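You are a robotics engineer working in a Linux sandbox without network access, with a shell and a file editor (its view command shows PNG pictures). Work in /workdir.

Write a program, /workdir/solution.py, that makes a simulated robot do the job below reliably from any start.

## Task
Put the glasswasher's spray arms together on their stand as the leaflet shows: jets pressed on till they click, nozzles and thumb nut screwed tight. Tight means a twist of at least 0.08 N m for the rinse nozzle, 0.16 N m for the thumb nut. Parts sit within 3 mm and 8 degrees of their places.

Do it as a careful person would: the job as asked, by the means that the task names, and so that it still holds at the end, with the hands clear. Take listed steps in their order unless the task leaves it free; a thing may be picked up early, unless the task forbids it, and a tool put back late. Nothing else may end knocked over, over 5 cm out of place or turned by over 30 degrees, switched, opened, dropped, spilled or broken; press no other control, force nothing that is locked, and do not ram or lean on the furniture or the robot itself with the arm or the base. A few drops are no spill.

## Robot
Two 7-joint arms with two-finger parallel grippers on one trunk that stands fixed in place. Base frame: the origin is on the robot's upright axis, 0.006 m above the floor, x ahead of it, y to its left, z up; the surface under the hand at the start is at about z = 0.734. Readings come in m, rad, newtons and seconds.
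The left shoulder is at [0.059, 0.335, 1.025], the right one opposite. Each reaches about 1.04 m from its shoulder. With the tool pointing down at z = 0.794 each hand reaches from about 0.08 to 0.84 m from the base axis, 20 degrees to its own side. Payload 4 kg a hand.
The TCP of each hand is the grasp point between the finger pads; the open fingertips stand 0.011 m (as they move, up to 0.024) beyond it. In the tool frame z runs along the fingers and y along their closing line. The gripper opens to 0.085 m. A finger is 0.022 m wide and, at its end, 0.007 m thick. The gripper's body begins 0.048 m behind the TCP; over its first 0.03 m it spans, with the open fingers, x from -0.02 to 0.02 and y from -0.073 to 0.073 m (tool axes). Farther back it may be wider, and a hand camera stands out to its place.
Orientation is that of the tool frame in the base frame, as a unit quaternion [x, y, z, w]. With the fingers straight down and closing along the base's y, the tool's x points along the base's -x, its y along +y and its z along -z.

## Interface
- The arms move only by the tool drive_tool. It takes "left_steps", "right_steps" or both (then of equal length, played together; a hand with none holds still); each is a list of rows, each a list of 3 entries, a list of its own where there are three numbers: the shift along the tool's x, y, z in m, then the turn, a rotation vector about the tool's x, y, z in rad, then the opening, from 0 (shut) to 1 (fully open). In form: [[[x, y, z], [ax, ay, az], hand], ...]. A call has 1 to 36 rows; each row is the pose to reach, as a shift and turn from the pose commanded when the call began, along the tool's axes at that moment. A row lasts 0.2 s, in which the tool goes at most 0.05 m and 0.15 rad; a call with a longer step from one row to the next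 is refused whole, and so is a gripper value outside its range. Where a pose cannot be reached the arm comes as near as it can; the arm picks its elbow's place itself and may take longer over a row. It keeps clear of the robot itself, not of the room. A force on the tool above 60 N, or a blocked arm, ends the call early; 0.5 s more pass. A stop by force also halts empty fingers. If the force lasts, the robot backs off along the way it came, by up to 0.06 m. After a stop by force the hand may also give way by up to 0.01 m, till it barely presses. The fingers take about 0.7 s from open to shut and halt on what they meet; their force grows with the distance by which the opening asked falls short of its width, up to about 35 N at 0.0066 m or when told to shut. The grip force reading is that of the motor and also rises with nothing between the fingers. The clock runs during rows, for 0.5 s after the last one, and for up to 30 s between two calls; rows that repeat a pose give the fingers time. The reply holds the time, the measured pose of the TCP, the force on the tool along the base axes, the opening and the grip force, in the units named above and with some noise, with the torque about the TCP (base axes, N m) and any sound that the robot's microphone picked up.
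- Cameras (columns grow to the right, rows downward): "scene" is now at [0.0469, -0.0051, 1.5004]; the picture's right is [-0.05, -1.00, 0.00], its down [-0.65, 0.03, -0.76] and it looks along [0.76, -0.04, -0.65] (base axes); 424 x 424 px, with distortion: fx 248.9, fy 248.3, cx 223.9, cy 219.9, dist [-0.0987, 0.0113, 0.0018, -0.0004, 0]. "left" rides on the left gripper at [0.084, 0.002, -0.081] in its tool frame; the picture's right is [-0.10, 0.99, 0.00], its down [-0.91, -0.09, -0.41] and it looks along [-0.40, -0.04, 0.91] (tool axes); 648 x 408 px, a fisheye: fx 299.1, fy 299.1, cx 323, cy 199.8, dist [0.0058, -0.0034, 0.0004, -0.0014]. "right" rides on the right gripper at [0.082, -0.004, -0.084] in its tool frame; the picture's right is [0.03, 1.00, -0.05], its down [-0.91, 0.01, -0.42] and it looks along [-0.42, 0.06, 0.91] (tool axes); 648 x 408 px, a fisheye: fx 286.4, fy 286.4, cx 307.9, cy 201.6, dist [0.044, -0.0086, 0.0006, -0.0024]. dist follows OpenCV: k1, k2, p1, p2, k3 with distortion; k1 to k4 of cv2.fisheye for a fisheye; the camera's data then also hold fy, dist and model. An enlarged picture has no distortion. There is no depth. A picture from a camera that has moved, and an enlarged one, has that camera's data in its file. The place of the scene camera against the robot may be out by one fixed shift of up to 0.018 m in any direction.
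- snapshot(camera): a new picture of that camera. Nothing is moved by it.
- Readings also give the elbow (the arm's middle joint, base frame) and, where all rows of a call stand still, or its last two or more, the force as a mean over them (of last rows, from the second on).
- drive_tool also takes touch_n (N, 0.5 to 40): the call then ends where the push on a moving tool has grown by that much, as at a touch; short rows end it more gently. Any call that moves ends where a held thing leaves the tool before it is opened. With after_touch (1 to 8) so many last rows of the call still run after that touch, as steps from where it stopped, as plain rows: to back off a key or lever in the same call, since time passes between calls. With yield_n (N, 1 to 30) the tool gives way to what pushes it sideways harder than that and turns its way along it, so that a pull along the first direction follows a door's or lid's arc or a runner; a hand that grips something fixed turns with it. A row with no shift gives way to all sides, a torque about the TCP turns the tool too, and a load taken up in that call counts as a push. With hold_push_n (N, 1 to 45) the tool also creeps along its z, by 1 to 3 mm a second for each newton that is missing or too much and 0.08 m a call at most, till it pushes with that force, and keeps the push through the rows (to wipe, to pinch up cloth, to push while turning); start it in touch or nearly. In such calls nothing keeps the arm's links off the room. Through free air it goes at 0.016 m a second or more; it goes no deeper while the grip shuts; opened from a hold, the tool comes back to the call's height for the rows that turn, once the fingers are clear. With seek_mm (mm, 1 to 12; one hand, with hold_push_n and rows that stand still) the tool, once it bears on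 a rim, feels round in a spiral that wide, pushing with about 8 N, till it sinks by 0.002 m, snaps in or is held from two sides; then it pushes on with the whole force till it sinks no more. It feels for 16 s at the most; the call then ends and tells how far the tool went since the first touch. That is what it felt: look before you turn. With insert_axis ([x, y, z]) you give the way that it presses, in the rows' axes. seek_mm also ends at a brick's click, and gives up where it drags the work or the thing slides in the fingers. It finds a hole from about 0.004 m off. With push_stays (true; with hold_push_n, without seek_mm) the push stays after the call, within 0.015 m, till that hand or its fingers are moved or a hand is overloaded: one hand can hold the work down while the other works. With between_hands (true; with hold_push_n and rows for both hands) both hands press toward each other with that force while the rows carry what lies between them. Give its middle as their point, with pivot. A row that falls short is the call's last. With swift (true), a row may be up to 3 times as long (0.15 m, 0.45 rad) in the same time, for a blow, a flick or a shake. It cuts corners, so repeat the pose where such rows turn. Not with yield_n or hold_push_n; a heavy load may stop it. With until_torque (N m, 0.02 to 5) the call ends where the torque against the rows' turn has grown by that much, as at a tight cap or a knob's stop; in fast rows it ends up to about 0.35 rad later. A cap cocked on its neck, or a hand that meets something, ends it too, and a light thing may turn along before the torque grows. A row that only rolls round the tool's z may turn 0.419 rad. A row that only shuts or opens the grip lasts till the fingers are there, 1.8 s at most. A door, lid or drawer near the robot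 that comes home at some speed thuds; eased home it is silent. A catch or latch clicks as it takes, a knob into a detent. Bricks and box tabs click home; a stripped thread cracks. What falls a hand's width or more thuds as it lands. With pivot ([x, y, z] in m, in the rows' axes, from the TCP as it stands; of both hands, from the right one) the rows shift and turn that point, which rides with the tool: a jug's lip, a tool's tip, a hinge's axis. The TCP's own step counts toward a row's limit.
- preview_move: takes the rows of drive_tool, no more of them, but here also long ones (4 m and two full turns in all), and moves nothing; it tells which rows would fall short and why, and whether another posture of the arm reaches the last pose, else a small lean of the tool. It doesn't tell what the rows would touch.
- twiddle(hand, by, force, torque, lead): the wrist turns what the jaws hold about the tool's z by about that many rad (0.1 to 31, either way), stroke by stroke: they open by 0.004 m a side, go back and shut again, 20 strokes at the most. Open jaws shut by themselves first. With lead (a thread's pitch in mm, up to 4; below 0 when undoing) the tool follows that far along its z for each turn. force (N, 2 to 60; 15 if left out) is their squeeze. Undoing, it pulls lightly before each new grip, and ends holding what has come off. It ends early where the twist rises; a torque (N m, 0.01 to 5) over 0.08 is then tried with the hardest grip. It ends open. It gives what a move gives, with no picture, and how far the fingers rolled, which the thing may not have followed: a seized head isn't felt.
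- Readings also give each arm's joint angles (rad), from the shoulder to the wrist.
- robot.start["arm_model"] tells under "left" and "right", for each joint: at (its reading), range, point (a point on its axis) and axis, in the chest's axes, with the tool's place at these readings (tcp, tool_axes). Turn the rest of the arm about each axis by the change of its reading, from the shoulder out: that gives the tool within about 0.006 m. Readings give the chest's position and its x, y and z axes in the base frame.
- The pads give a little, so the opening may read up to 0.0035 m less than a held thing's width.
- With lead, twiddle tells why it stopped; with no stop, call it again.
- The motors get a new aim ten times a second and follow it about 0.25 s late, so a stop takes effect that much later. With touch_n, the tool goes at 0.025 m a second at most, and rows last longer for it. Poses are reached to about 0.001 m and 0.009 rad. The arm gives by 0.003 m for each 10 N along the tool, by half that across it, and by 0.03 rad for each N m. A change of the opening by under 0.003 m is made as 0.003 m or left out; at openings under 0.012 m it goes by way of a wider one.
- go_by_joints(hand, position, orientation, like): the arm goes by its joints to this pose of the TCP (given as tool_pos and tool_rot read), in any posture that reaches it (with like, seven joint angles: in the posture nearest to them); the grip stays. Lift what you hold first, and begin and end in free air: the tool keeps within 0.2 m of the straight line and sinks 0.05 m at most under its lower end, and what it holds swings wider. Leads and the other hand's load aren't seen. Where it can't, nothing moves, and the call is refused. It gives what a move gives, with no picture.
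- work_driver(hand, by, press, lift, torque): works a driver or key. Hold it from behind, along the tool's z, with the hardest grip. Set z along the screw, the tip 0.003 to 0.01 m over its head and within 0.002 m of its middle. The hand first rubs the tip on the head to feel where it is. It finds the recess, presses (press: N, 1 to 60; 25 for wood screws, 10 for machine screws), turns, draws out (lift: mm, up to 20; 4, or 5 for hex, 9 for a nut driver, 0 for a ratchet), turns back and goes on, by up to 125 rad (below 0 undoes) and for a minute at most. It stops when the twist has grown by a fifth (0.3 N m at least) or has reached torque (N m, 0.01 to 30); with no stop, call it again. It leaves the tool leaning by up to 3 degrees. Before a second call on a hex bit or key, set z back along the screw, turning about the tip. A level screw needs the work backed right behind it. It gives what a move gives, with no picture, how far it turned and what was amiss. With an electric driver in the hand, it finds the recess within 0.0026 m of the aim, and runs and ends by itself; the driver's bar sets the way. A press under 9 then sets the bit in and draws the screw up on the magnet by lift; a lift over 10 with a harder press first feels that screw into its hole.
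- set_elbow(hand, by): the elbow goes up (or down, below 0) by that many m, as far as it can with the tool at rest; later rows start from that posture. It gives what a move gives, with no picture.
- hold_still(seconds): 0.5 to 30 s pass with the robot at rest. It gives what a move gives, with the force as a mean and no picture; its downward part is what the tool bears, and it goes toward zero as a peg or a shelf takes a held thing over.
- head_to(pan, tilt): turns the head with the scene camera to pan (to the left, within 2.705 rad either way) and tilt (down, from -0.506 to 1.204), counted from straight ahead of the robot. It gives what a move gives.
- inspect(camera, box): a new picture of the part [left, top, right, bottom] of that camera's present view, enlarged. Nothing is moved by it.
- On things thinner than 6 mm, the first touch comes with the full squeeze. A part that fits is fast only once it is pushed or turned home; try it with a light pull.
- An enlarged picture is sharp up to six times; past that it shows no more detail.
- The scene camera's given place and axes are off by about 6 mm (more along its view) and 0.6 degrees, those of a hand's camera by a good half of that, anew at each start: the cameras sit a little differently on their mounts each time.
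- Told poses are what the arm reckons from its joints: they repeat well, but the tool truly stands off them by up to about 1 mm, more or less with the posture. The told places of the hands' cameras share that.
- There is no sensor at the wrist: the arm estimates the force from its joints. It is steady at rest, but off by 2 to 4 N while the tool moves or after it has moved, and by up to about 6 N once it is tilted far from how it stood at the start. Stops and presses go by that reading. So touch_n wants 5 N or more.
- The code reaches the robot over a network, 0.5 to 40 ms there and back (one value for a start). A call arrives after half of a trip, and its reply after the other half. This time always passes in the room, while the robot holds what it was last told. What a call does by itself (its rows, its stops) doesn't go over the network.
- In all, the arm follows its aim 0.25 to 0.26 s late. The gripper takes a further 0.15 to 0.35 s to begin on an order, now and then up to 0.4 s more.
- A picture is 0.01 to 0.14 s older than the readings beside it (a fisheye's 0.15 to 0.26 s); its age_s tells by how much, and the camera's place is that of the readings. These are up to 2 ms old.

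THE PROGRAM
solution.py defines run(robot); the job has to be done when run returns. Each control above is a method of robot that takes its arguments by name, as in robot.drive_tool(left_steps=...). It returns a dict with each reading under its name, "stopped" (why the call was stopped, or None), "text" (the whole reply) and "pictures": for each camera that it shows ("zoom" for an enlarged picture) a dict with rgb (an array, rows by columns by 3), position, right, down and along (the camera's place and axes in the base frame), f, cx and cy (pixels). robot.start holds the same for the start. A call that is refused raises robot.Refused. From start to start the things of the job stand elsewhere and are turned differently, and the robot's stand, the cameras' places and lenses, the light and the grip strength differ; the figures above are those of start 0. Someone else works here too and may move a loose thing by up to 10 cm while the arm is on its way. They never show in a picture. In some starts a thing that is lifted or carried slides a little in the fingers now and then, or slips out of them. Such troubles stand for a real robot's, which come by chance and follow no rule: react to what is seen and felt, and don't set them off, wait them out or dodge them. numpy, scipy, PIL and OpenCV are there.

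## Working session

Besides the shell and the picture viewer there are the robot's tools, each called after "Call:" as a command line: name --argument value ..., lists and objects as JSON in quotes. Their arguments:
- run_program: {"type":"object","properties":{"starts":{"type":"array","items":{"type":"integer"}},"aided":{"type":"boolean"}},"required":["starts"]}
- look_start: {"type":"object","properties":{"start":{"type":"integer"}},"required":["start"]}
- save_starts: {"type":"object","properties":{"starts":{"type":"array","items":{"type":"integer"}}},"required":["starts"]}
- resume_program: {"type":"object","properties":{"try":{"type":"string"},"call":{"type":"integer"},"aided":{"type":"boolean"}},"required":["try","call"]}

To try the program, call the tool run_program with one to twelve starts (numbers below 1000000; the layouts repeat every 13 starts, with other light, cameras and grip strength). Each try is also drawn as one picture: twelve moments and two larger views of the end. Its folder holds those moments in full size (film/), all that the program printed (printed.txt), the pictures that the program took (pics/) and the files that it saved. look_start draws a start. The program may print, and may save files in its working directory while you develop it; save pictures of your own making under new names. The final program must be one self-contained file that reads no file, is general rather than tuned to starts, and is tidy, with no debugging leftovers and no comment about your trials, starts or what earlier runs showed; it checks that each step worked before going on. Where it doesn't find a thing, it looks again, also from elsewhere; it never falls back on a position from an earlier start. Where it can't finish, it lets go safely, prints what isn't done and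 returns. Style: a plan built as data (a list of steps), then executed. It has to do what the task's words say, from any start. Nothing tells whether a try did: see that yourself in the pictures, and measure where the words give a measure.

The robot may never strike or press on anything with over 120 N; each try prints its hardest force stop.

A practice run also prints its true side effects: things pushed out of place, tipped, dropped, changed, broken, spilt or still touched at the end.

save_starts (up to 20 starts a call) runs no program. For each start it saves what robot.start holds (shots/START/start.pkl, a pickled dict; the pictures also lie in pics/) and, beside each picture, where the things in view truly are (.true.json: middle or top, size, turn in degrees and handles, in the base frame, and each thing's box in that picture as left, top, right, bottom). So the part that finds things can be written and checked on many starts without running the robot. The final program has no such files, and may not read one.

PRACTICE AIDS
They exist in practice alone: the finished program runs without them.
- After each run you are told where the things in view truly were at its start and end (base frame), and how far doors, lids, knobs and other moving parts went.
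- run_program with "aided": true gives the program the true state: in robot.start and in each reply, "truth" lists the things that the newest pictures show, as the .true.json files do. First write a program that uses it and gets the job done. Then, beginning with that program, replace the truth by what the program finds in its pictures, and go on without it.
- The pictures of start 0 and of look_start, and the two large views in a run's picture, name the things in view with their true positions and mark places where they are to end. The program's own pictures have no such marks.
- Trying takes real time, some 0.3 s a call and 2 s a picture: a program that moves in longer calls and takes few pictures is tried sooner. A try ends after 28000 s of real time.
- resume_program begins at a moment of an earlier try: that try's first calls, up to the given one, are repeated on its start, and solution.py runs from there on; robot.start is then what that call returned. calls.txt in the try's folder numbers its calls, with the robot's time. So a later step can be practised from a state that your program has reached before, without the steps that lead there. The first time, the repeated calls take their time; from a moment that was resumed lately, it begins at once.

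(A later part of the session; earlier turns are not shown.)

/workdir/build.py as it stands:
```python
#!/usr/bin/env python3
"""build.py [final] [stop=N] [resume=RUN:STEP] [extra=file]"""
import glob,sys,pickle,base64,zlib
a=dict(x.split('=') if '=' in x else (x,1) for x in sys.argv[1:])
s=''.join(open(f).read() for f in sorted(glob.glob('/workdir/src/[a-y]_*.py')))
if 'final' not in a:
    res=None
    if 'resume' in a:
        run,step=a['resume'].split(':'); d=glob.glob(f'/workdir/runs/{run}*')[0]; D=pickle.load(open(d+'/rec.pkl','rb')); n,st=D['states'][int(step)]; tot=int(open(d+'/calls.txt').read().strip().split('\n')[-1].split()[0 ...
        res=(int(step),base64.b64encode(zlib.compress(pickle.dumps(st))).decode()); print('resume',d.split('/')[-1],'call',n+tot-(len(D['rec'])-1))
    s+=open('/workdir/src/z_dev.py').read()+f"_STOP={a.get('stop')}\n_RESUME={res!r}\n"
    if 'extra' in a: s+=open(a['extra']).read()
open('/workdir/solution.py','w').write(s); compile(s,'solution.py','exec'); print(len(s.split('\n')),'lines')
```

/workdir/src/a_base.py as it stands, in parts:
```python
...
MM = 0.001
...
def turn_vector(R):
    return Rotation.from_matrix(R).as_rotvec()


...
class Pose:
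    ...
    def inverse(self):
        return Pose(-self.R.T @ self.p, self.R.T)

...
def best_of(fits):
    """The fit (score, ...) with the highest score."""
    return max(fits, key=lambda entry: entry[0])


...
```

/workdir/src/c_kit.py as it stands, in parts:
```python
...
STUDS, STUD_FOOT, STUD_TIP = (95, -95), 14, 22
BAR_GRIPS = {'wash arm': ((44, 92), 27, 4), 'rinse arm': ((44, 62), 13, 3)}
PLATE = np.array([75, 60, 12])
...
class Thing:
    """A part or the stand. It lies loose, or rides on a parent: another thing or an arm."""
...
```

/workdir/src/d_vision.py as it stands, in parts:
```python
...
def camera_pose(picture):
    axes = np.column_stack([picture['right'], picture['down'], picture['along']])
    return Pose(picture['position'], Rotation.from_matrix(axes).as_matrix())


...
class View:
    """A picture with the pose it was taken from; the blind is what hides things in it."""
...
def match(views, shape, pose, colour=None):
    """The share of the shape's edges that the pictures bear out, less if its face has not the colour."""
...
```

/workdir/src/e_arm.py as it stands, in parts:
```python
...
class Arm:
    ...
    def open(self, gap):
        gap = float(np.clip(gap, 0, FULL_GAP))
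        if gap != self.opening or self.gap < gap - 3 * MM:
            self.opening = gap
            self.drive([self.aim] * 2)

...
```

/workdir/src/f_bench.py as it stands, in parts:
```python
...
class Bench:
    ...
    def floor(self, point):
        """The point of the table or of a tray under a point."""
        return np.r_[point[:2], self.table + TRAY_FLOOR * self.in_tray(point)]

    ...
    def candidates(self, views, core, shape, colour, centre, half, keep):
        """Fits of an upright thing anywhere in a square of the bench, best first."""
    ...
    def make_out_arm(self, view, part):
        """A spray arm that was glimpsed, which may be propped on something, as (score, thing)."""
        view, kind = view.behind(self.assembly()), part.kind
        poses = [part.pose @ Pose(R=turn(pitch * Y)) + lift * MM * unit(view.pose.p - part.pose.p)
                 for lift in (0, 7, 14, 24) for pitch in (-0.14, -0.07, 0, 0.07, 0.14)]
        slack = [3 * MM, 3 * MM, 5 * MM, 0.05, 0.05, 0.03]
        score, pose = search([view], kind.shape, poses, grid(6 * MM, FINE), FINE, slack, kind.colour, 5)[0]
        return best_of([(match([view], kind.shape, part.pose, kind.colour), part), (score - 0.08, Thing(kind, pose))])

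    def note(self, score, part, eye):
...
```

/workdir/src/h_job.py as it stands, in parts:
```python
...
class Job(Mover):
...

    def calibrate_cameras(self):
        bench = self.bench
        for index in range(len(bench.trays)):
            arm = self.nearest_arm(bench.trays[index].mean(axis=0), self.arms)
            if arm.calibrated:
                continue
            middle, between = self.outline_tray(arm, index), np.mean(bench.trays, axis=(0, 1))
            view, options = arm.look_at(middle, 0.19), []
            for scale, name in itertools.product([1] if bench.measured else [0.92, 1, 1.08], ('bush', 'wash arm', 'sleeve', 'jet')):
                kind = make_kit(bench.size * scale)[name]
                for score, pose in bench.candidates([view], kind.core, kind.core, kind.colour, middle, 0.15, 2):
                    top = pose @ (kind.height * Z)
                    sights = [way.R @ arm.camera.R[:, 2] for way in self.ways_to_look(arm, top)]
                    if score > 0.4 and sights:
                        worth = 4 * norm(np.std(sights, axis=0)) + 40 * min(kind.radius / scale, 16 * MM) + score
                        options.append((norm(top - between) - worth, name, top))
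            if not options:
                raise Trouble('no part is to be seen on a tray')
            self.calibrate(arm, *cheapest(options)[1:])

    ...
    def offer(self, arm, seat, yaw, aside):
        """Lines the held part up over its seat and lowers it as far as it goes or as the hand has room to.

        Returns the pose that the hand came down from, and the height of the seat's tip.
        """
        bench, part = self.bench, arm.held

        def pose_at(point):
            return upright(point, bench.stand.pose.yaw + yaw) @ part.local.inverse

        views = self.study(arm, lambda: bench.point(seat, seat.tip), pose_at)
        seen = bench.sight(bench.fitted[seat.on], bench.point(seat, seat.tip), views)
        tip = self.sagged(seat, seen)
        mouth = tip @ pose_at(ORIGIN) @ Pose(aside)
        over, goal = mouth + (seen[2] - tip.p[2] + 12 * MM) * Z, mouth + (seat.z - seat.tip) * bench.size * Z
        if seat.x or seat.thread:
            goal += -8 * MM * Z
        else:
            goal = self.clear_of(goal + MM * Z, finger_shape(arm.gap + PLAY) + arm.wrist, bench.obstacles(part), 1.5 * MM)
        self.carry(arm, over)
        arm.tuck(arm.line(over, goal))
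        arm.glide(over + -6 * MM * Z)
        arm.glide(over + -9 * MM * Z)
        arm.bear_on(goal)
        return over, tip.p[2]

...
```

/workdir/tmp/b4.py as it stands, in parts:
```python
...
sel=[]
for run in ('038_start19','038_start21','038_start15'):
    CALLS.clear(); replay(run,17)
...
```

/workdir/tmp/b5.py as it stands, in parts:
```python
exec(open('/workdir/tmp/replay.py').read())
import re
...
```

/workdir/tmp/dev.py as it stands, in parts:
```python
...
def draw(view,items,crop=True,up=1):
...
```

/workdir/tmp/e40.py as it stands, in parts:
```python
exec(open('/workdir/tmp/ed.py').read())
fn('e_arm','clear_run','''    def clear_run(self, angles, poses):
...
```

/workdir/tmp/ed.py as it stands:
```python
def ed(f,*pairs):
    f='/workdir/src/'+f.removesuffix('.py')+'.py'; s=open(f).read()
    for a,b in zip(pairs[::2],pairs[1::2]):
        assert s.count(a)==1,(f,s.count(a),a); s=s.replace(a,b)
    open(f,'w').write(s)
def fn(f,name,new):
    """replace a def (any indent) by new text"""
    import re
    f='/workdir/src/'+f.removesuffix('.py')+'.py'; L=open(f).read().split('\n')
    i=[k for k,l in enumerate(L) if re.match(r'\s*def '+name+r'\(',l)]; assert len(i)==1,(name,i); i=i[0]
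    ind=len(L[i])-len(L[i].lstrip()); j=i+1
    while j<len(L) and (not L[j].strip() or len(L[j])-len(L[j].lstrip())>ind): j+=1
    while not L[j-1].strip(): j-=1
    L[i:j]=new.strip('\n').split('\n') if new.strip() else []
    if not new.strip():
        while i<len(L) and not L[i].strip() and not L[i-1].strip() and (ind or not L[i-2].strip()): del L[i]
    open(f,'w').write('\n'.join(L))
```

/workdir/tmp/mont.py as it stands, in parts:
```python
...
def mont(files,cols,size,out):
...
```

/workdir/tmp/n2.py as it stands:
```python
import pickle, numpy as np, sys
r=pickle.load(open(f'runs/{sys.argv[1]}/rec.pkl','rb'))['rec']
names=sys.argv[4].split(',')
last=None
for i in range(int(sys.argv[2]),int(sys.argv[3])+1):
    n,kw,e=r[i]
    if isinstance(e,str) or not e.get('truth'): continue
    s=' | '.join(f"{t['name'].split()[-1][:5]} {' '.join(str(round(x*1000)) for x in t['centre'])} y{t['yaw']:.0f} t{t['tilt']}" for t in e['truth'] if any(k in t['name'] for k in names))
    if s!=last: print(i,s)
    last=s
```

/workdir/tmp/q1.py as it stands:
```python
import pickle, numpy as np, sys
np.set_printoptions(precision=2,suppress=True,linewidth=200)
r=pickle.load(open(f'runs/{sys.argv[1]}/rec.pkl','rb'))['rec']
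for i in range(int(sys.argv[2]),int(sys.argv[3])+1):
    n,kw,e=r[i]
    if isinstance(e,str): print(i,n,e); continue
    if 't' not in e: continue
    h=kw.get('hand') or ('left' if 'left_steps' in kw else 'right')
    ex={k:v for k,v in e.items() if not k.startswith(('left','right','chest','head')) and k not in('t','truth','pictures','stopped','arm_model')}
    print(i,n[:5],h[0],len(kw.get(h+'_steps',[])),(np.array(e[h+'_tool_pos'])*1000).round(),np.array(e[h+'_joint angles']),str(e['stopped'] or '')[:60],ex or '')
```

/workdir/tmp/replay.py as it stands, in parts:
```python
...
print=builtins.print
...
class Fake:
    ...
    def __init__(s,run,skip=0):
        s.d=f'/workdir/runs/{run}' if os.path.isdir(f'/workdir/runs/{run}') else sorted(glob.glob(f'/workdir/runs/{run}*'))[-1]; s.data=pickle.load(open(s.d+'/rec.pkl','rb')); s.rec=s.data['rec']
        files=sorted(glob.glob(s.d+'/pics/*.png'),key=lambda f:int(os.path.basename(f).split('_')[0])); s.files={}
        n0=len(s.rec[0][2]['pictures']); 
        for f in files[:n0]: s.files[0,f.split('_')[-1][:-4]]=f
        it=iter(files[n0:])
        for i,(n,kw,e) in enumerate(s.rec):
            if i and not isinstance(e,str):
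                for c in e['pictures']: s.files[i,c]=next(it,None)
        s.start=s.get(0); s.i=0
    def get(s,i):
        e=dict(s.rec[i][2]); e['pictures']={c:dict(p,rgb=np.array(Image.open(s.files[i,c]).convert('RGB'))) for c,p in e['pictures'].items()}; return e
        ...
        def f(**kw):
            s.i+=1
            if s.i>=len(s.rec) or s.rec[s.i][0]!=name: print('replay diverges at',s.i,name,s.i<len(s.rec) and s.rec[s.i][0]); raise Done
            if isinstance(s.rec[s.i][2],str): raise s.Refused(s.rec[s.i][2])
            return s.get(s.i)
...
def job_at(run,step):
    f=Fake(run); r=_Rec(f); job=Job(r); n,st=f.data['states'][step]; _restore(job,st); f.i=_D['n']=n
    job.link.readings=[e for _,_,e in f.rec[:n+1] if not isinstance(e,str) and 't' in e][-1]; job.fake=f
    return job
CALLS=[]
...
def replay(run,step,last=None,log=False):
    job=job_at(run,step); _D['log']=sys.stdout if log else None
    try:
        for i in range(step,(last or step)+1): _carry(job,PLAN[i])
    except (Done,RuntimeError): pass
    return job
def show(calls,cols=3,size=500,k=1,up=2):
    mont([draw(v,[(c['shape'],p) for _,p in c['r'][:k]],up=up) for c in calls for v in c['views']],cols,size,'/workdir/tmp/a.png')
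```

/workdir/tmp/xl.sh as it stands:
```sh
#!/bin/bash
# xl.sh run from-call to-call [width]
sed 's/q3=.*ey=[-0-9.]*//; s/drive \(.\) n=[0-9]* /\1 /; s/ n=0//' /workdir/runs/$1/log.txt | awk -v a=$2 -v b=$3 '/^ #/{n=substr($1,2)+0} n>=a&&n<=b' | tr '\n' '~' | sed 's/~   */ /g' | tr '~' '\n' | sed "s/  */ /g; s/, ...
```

```bash
cd /workdir && cat > tmp/p8.py <<'E'
exec(open('/workdir/tmp/replay.py').read())
job=job_at('038_start21',11); b=job.bench; arm=job.arms[0]; f=job.fake
p=f.get(272)['pictures']['zoom']; v=View(p,camera_pose(p)@arm.mount_error); k=b.kit['rinse arm']
s,pose=b.candidates([v],k.core,k.shape,k.colour,np.array([.317,-.726,.753]),.05,2)[0]
s2,t=b.make_out_arm(v,Thing(k,pose)); print(s,pose.p,s2,t.pose.p,turn_vector((pose.inverse@t.pose).R))
ims=[draw(v,[(k.shape,pose)],up=3),draw(v,[(k.shape,t.pose)],up=3)]
for run in ('038_start15','038_start25'):
    CALLS.clear(); replay(run,1); c=[c for c in CALLS if c['who']=='calibrate']; print([(x['n'],round(x['r'][0][0],2)) for x in c])
    ims+=[draw(x['views'][0],[(x['shape'],x['r'][0][1])],crop=False) for x in c if x['r'][0][0]<0.45][:1]
mont(ims,2,600,'/workdir/tmp/a.png')
E
python3 tmp/p8.py | sed 's/np.float64//g'; grep -h "search calibrate" runs/038_start15/log.txt | cut -c25-29 | tr '\n' ' '; echo;  grep -h "search calibrate" runs/038_start25/log.txt | cut -c25-29 | tr '\n' ' '
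```

```text
0.4649833023672204 [ 0.3179 -0.7244  0.7529] 0.46574412618963795 [ 0.3173 -0.7261  0.7516] [ 0.1044  0.0019 -0.0006]
calibrate the hand cameras: the wash arm is not where it was seen
[(11, 0.95), (14, 0.95), (17, 0.85), (20, 0.83), (23, 0.86), (26, 0.89), (29, 0.1), (37, 0.94), (40, 0.94), (43, 0.86), (46, 0.93), (49, 0.83), (52, 0.83), (55, 0.97), (58, 0.84), (67, 0.77), (70, 0.92), (73, 0.92), (76, 0.91), (79, 0.93), (82, 0.91), (85, 0.86), (88, 0.86)]
calibrate the hand cameras: the left arm was stopped: the hand has fallen short of its aim
replay diverges at 9 drive_tool snapshot
[]
0.95  0.95  0.85  0.83  0.86  0.89  0.10  0.94  0.94  0.86  0.93  0.83  0.83  0.97  0.84  0.77  0.92  0.92  0.91  0.93  0.91  0.86  0.86  
0.96  0.97  0.90  0.91  0.90  0.88  0.08  0.97  0.97  0.89  0.91  0.90  0.87  0.97  0.85  0.91  0.96  0.94  0.91  0.95  0.91  0.91  0.90  
```

View /workdir/tmp/a.png

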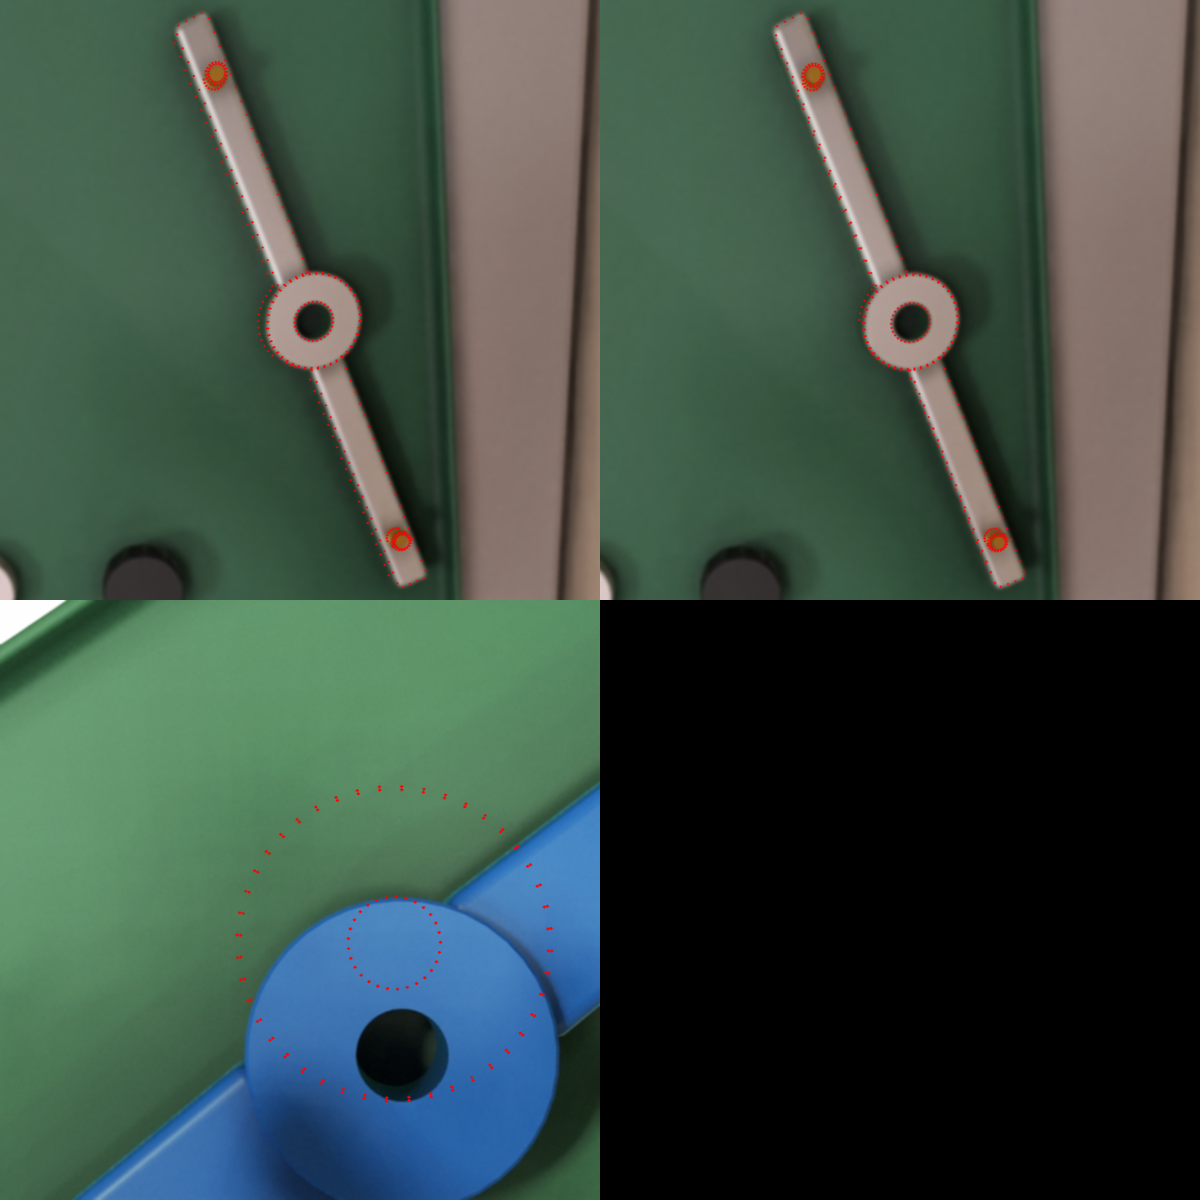

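```bash
cd /workdir && python3 tmp/n2.py 038_start15 10 32 "wash arm";  python3 tmp/n2.py 038_start25 10 36 "wash arm"; python3 tmp/q1.py 038_start15 24 29
```

```text
10 arm 677 295 758 y-180 t0
27 arm 675 265 758 y-180 t0
10 arm 700 218 754 y-167 t0
29 arm 707 162 754 y-167 t0
24 drive l 10 [630. 273. 888.] [ 1.    0.77  0.92  2.02  0.15  0.01 -1.03]  
25 drive l 3 [630. 272. 838.] [ 0.98  0.89  0.88  2.04  0.09 -0.1  -1.06]  
27 go_by l 0 [658. 269. 898.] [ 0.46  0.73  0.17  1.44  0.54  0.89 -1.62]  
28 drive l 4 [658. 268. 848.] [ 0.48  0.8   0.2   1.49  0.56  0.78 -1.69]  
```

```bash
cd /workdir && python3 - <<'E'
exec(open('/workdir/tmp/ed.py').read())
ed('f_bench',"slack = [3 * MM, 3 * MM, 5 * MM, 0.05, 0.05, 0.03]","slack = [3 * MM, 3 * MM, 5 * MM, 0.005, 0.05, 0.03]",
"""        return best_of([(match([view], kind.shape, part.pose, kind.colour), part), (score - 0.08, Thing(kind, pose))])
""","""        level_score = match([view], kind.shape, part.pose, kind.colour)
        propped = score > level_score + 0.08 and pose.p[2] > self.floor(pose.p)[2] + 2 * MM
        return (score, Thing(kind, pose)) if propped else (level_score, part)
""")
E
./build.py resume=038_start24:13
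```

```text
resume 038_start24 call 375
2356 lines
```

Call:
resume_program --try "038_start24" --call 375 --aided true

```text
start 24: the program ran to its end; ended at 1363 s after 280 calls; force stops 0; side effects: none; picture: runs/040_start24/film.png
truly, at the start (base frame, m): spindle stand middle [0.707, -0.096, 0.811], turned -95.0 degrees; bearing bush middle [0.519, -0.38, 0.755], turned -100.0 degrees; wash arm middle [0.699, 0.233, 0.761], turned -20.0 degrees; spacer sleeve middle [0.681, -0.335, 0.763], turned -3.0 degrees; rinse arm middle [0.625, -0.508, 0.759], turned -177.0 degrees; bearing bush middle [0.671, -0.412, 0.755], turned 157.0 degrees; wash jet middle [0.742, 0.148, 0.757], turned 22.0 degrees; wash jet middle [0.667, 0.168, 0.757], turned 156.0 degrees; wash jet middle [0.633, -0.415, 0.757], turned -41.0 degrees; wash jet middle [0.657, 0.092, 0.757], turned 106.0 degrees; rinse nozzle middle [0.609, -0.331, 0.758], turned -129.0 degrees; rinse nozzle middle [0.767, 0.048, 0.758], turned 165.0 degrees; thumb nut middle [0.539, -0.425, 0.758], turned 59.0 degrees; parts tray middle [0.635, -0.435, 0.751], turned -86.0 degrees; parts tray middle [0.711, 0.158, 0.751], turned -93.0 degrees
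truly, at the end (base frame, m): spindle stand middle [0.706, -0.096, 0.811], turned -95.0 degrees; bearing bush middle [0.706, -0.096, 0.772], turned -29.0 degrees; wash arm middle [0.707, -0.096, 0.792], turned -95.0 degrees; spacer sleeve middle [0.707, -0.096, 0.817], turned 11.0 degrees; rinse arm middle [0.707, -0.096, 0.843], turned 174.0 degrees; bearing bush middle [0.707, -0.095, 0.859], turned -161.0 degrees; wash jet middle [0.718, 0.022, 0.806], turned 16.0 degrees; wash jet middle [0.713, -0.032, 0.806], turned 133.0 degrees; wash jet middle [0.695, -0.214, 0.806], turned -30.0 degrees; wash jet middle [0.7, -0.16, 0.806], turned 97.0 degrees; rinse nozzle middle [0.8, -0.106, 0.856], turned -3.0 degrees; rinse nozzle middle [0.613, -0.086, 0.856], turned -64.0 degrees; thumb nut middle [0.706, -0.096, 0.877], turned -68.0 degrees; parts tray middle [0.635, -0.435, 0.751], turned -86.0 degrees
The spray arms are assembled.
```

```bash
cd /workdir && grep "offer\|held_from\|try_twist" runs/040_start24/log.txt | cut -c1-150; tmp/xl.sh 040_start24 17 30 150; ./build.py
```

```text
    offer nozzle 2 aside [0.0 0.0 0.0] depth 15.1 foot 832.5 lag 0.8 [613.0 -92.0 842.0] yaw 144.0 tilt 6
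    held_from False 5.9 [613.0 -92.0 882.0] yaw 144.0 tilt 6
    offer nozzle 2 aside [-0.8 -0.0 -0.0] depth 0.5 foot 846.6 lag 4.9 [617.0 -65.0 856.0] yaw 143.0 tilt 3
    held_from True 0.2 [617.0 -65.0 857.0] yaw 143.0 tilt 3
    try_twist 0.00 dT -0.01 dF 0.01 grip 35.1 [801.0 -105.0 857.0] yaw 109.0 tilt 0 | [707.0 -96.0 843.0] yaw 174.0 tilt 0
    try_twist 0.03 dT 0.04 dF 0.01 grip 34.6 [800.0 -105.0 856.0] yaw 22.0 tilt 0 | [707.0 -96.0 843.0] yaw 174.0 tilt 0
    try_twist 0.19 dT 0.12 dF 0.25 grip 34.9 [800.0 -104.0 856.0] yaw -2.0 tilt 0 | [706.0 -96.0 843.0] yaw 175.0 tilt 0
    try_twist 0.02 dT 0.01 dF 0.03 grip 34.9 [613.0 -87.0 856.0] yaw 3.0 tilt 0 | [707.0 -96.0 843.0] yaw 175.0 tilt 0
    try_twist 0.15 dT 0.15 dF 0.15 grip 35.0 [613.0 -86.0 856.0] yaw -64.0 tilt 0 | [707.0 -96.0 843.0] yaw 174.0 tilt 0
    offer upper bush aside [0.0 0.0 0.0] depth 27.1 foot 852.0 lag -0.4 [707.0 -95.0 860.0] yaw -162.0 tilt 0
    offer thumb nut aside [0.0 0.0 0.0] depth 4.3 foot 874.6 lag 5.8 [706.0 -96.0 885.0] yaw 97.0 tilt 0
    held_from True 0.1 [706.0 -96.0 885.0] yaw 97.0 tilt 0
    try_twist 0.47 dT 0.47 dF 0.00 grip 34.4 [706.0 -96.0 877.0] yaw -68.0 tilt 0 | [706.0 -96.0 811.0] yaw -95.0 tilt 0
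 #17 l [606.1 -90.4 901.4] F=[0 1 1] gap=19.9 
 #18 l [606.5 -89.4 894.9] F=[-1 0 1] gap=19.9 
 #19 l [606.4 -89.8 891.3] F=[-0 1 -1] gap=19.9 
 #20 l [607.0 -90.5 861.4] F=[-0 -0 1] gap=19.9 {touch_n: 7} offer nozzle 2 aside [0.0 0.0 0.0] depth 15.1 foot 832.5 lag 0.8 [613.0 -92.0 842.0] yaw 
 #21 l [606.3 -89.6 901.8] F=[1 1 0] gap=19.9 
 #22 l [612.2 -89.8 901.0] F=[0 0 -1] gap=19.9 
 #23 l [606.8 -90.2 901.4] F=[0 0 -2] gap=19.9 held_from False 5.9 [613.0 -92.0 882.0] yaw 144.0 tilt 6
 #24 l [570.0 -70.1 906.6] F=[1 0 -1] gap=19.9 
 #25 inspect [114,0,486,372] [0.55 0.55 0.55 0.55] check_held 0.54 d[1.0 0.2 -0.2] r[0.0 -0.4 0.0] nozzle err[0.2 -0.0 0.6] tilt 0.5/2 [0.40 0.39] [0.
 #26 l [610.7 -35.4 899.7] F=[-1 1 -1] gap=19.9 
 #27 inspect [266,162,474,370] [0.64 0.63 0.63 0.63] check_held 0.63 d[-0.3 -0.2 0.0] r[0.1 -0.5 0.0] nozzle err[0.4 -0.4 0.7] tilt 0.9/2 [0.59 0.58 0
 #28 l [610.8 -62.7 896.9] F=[0 1 0] gap=19.9 
 #29 l [610.3 -62.4 890.7] F=[-0 1 -2] gap=19.9 
 #30 l [610.2 -62.4 887.0] F=[1 2 -1] gap=19.9 
2356 lines
```

```bash
cd /workdir; tmp/xl.sh 040_start24 13 16 600 | sed 's/rel [-0-9.]* wash arm[^;]*;//'; python3 tmp/n2.py 040_start24 16 20 rinse; cat > tmp/p8.py <<'E'
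exec(open('/workdir/tmp/replay.py').read())
F=[]
_fit=fit
def fit(views,shape,*a,**k):
    r=_fit(views,shape,*a,**k)
    if sys._getframe(1).f_code.co_name=='sight': F.append((views,shape,r))
    return r
replay('040_start24',13)
ims=[draw(v,[(s,r)],up=3) for vs,s,r in F[:1] for v in vs]
mont(ims,2,640,'/workdir/tmp/a.png')
E
python3 tmp/p8.py
```

```text
 #13 l [569.7 -72.1 904.1] F=[-0 -0 -2] gap=19.9 
 #14 inspect [111,0,485,374] [0.54 0.54 0.53 0.53] check_held 0.53 d[0.0 0.0 0.1] r[0.1 0.3 -0.0] nozzle err[-0.2 0.4 0.0] tilt 0.3/1 [0.43 0.36] [0.59 0.59 0.50] [0.46 0.42 0.41] track [707.6 -96.2 742.9] 85.0 stand err[0.6 -0.2 -0.8] yaw 0.0 tilt 0.0/0;  rel -87.4 rinse arm err[1.7 -0.1 -1.5] yaw 0.6 tilt 2.1/3
 #15 l [590.5 -110.7 903.2] F=[-1 0 -1] gap=19.9 
 #16 inspect [211,179,397,365] [0.64 0.64 0.64 0.64] check_held 0.64 d[0.0 -0.3 0.2] r[0.0 0.1 -0.0] nozzle err[0.7 -0.5 0.4] tilt 0.3/1 [0.59 0.59 0.51] [0.46 0.39 0.38] sight [613.9 -91.9 860.2] moved [0.0 0.0 0.7]
16 arm 706 -96 843 y177 t3 | nozzl 801 -100 856 y-139 t3 | nozzl 594 -112 884 y145 t1
17 arm 706 -96 843 y177 t3 | nozzl 801 -100 856 y-139 t3 | nozzl 611 -92 883 y145 t4
18 arm 706 -96 843 y177 t3 | nozzl 801 -100 856 y-139 t3 | nozzl 612 -91 876 y145 t4
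19 arm 706 -96 843 y177 t3 | nozzl 801 -100 856 y-139 t3 | nozzl 612 -91 872 y145 t4
20 arm 707 -96 843 y161 t2 | nozzl 795 -126 865 y-156 t2 | nozzl 613 -92 842 y144 t6
```

View /workdir/tmp/a.png

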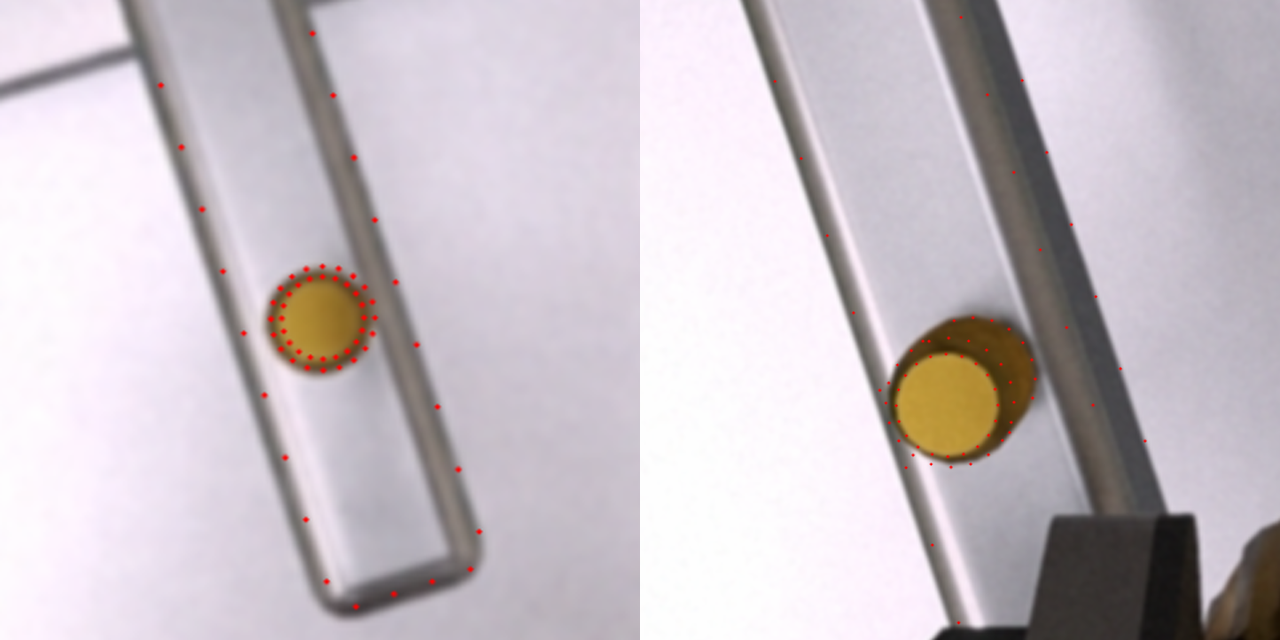

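```bash
cd /workdir && python3 - <<'E'
exec(open('/workdir/tmp/ed.py').read())
ed('h_job',"""        over, goal = mouth + (seen[2] - tip.p[2] + 12 * MM) * Z, mouth + (seat.z - seat.tip) * bench.size * Z
""","""        over = mouth + ((seen - tip.p) * [0.6, 0.6, 1] + 12 * MM * Z)
        goal = mouth + (seat.z - seat.tip) * bench.size * Z
""")
E
./build.py; rm -rf old/src_041; cp -r src old/src_041; df -h /workdir | tail -1
```

```text
2357 lines
/dev/vda        252G  3.9G   78G   5% /
```

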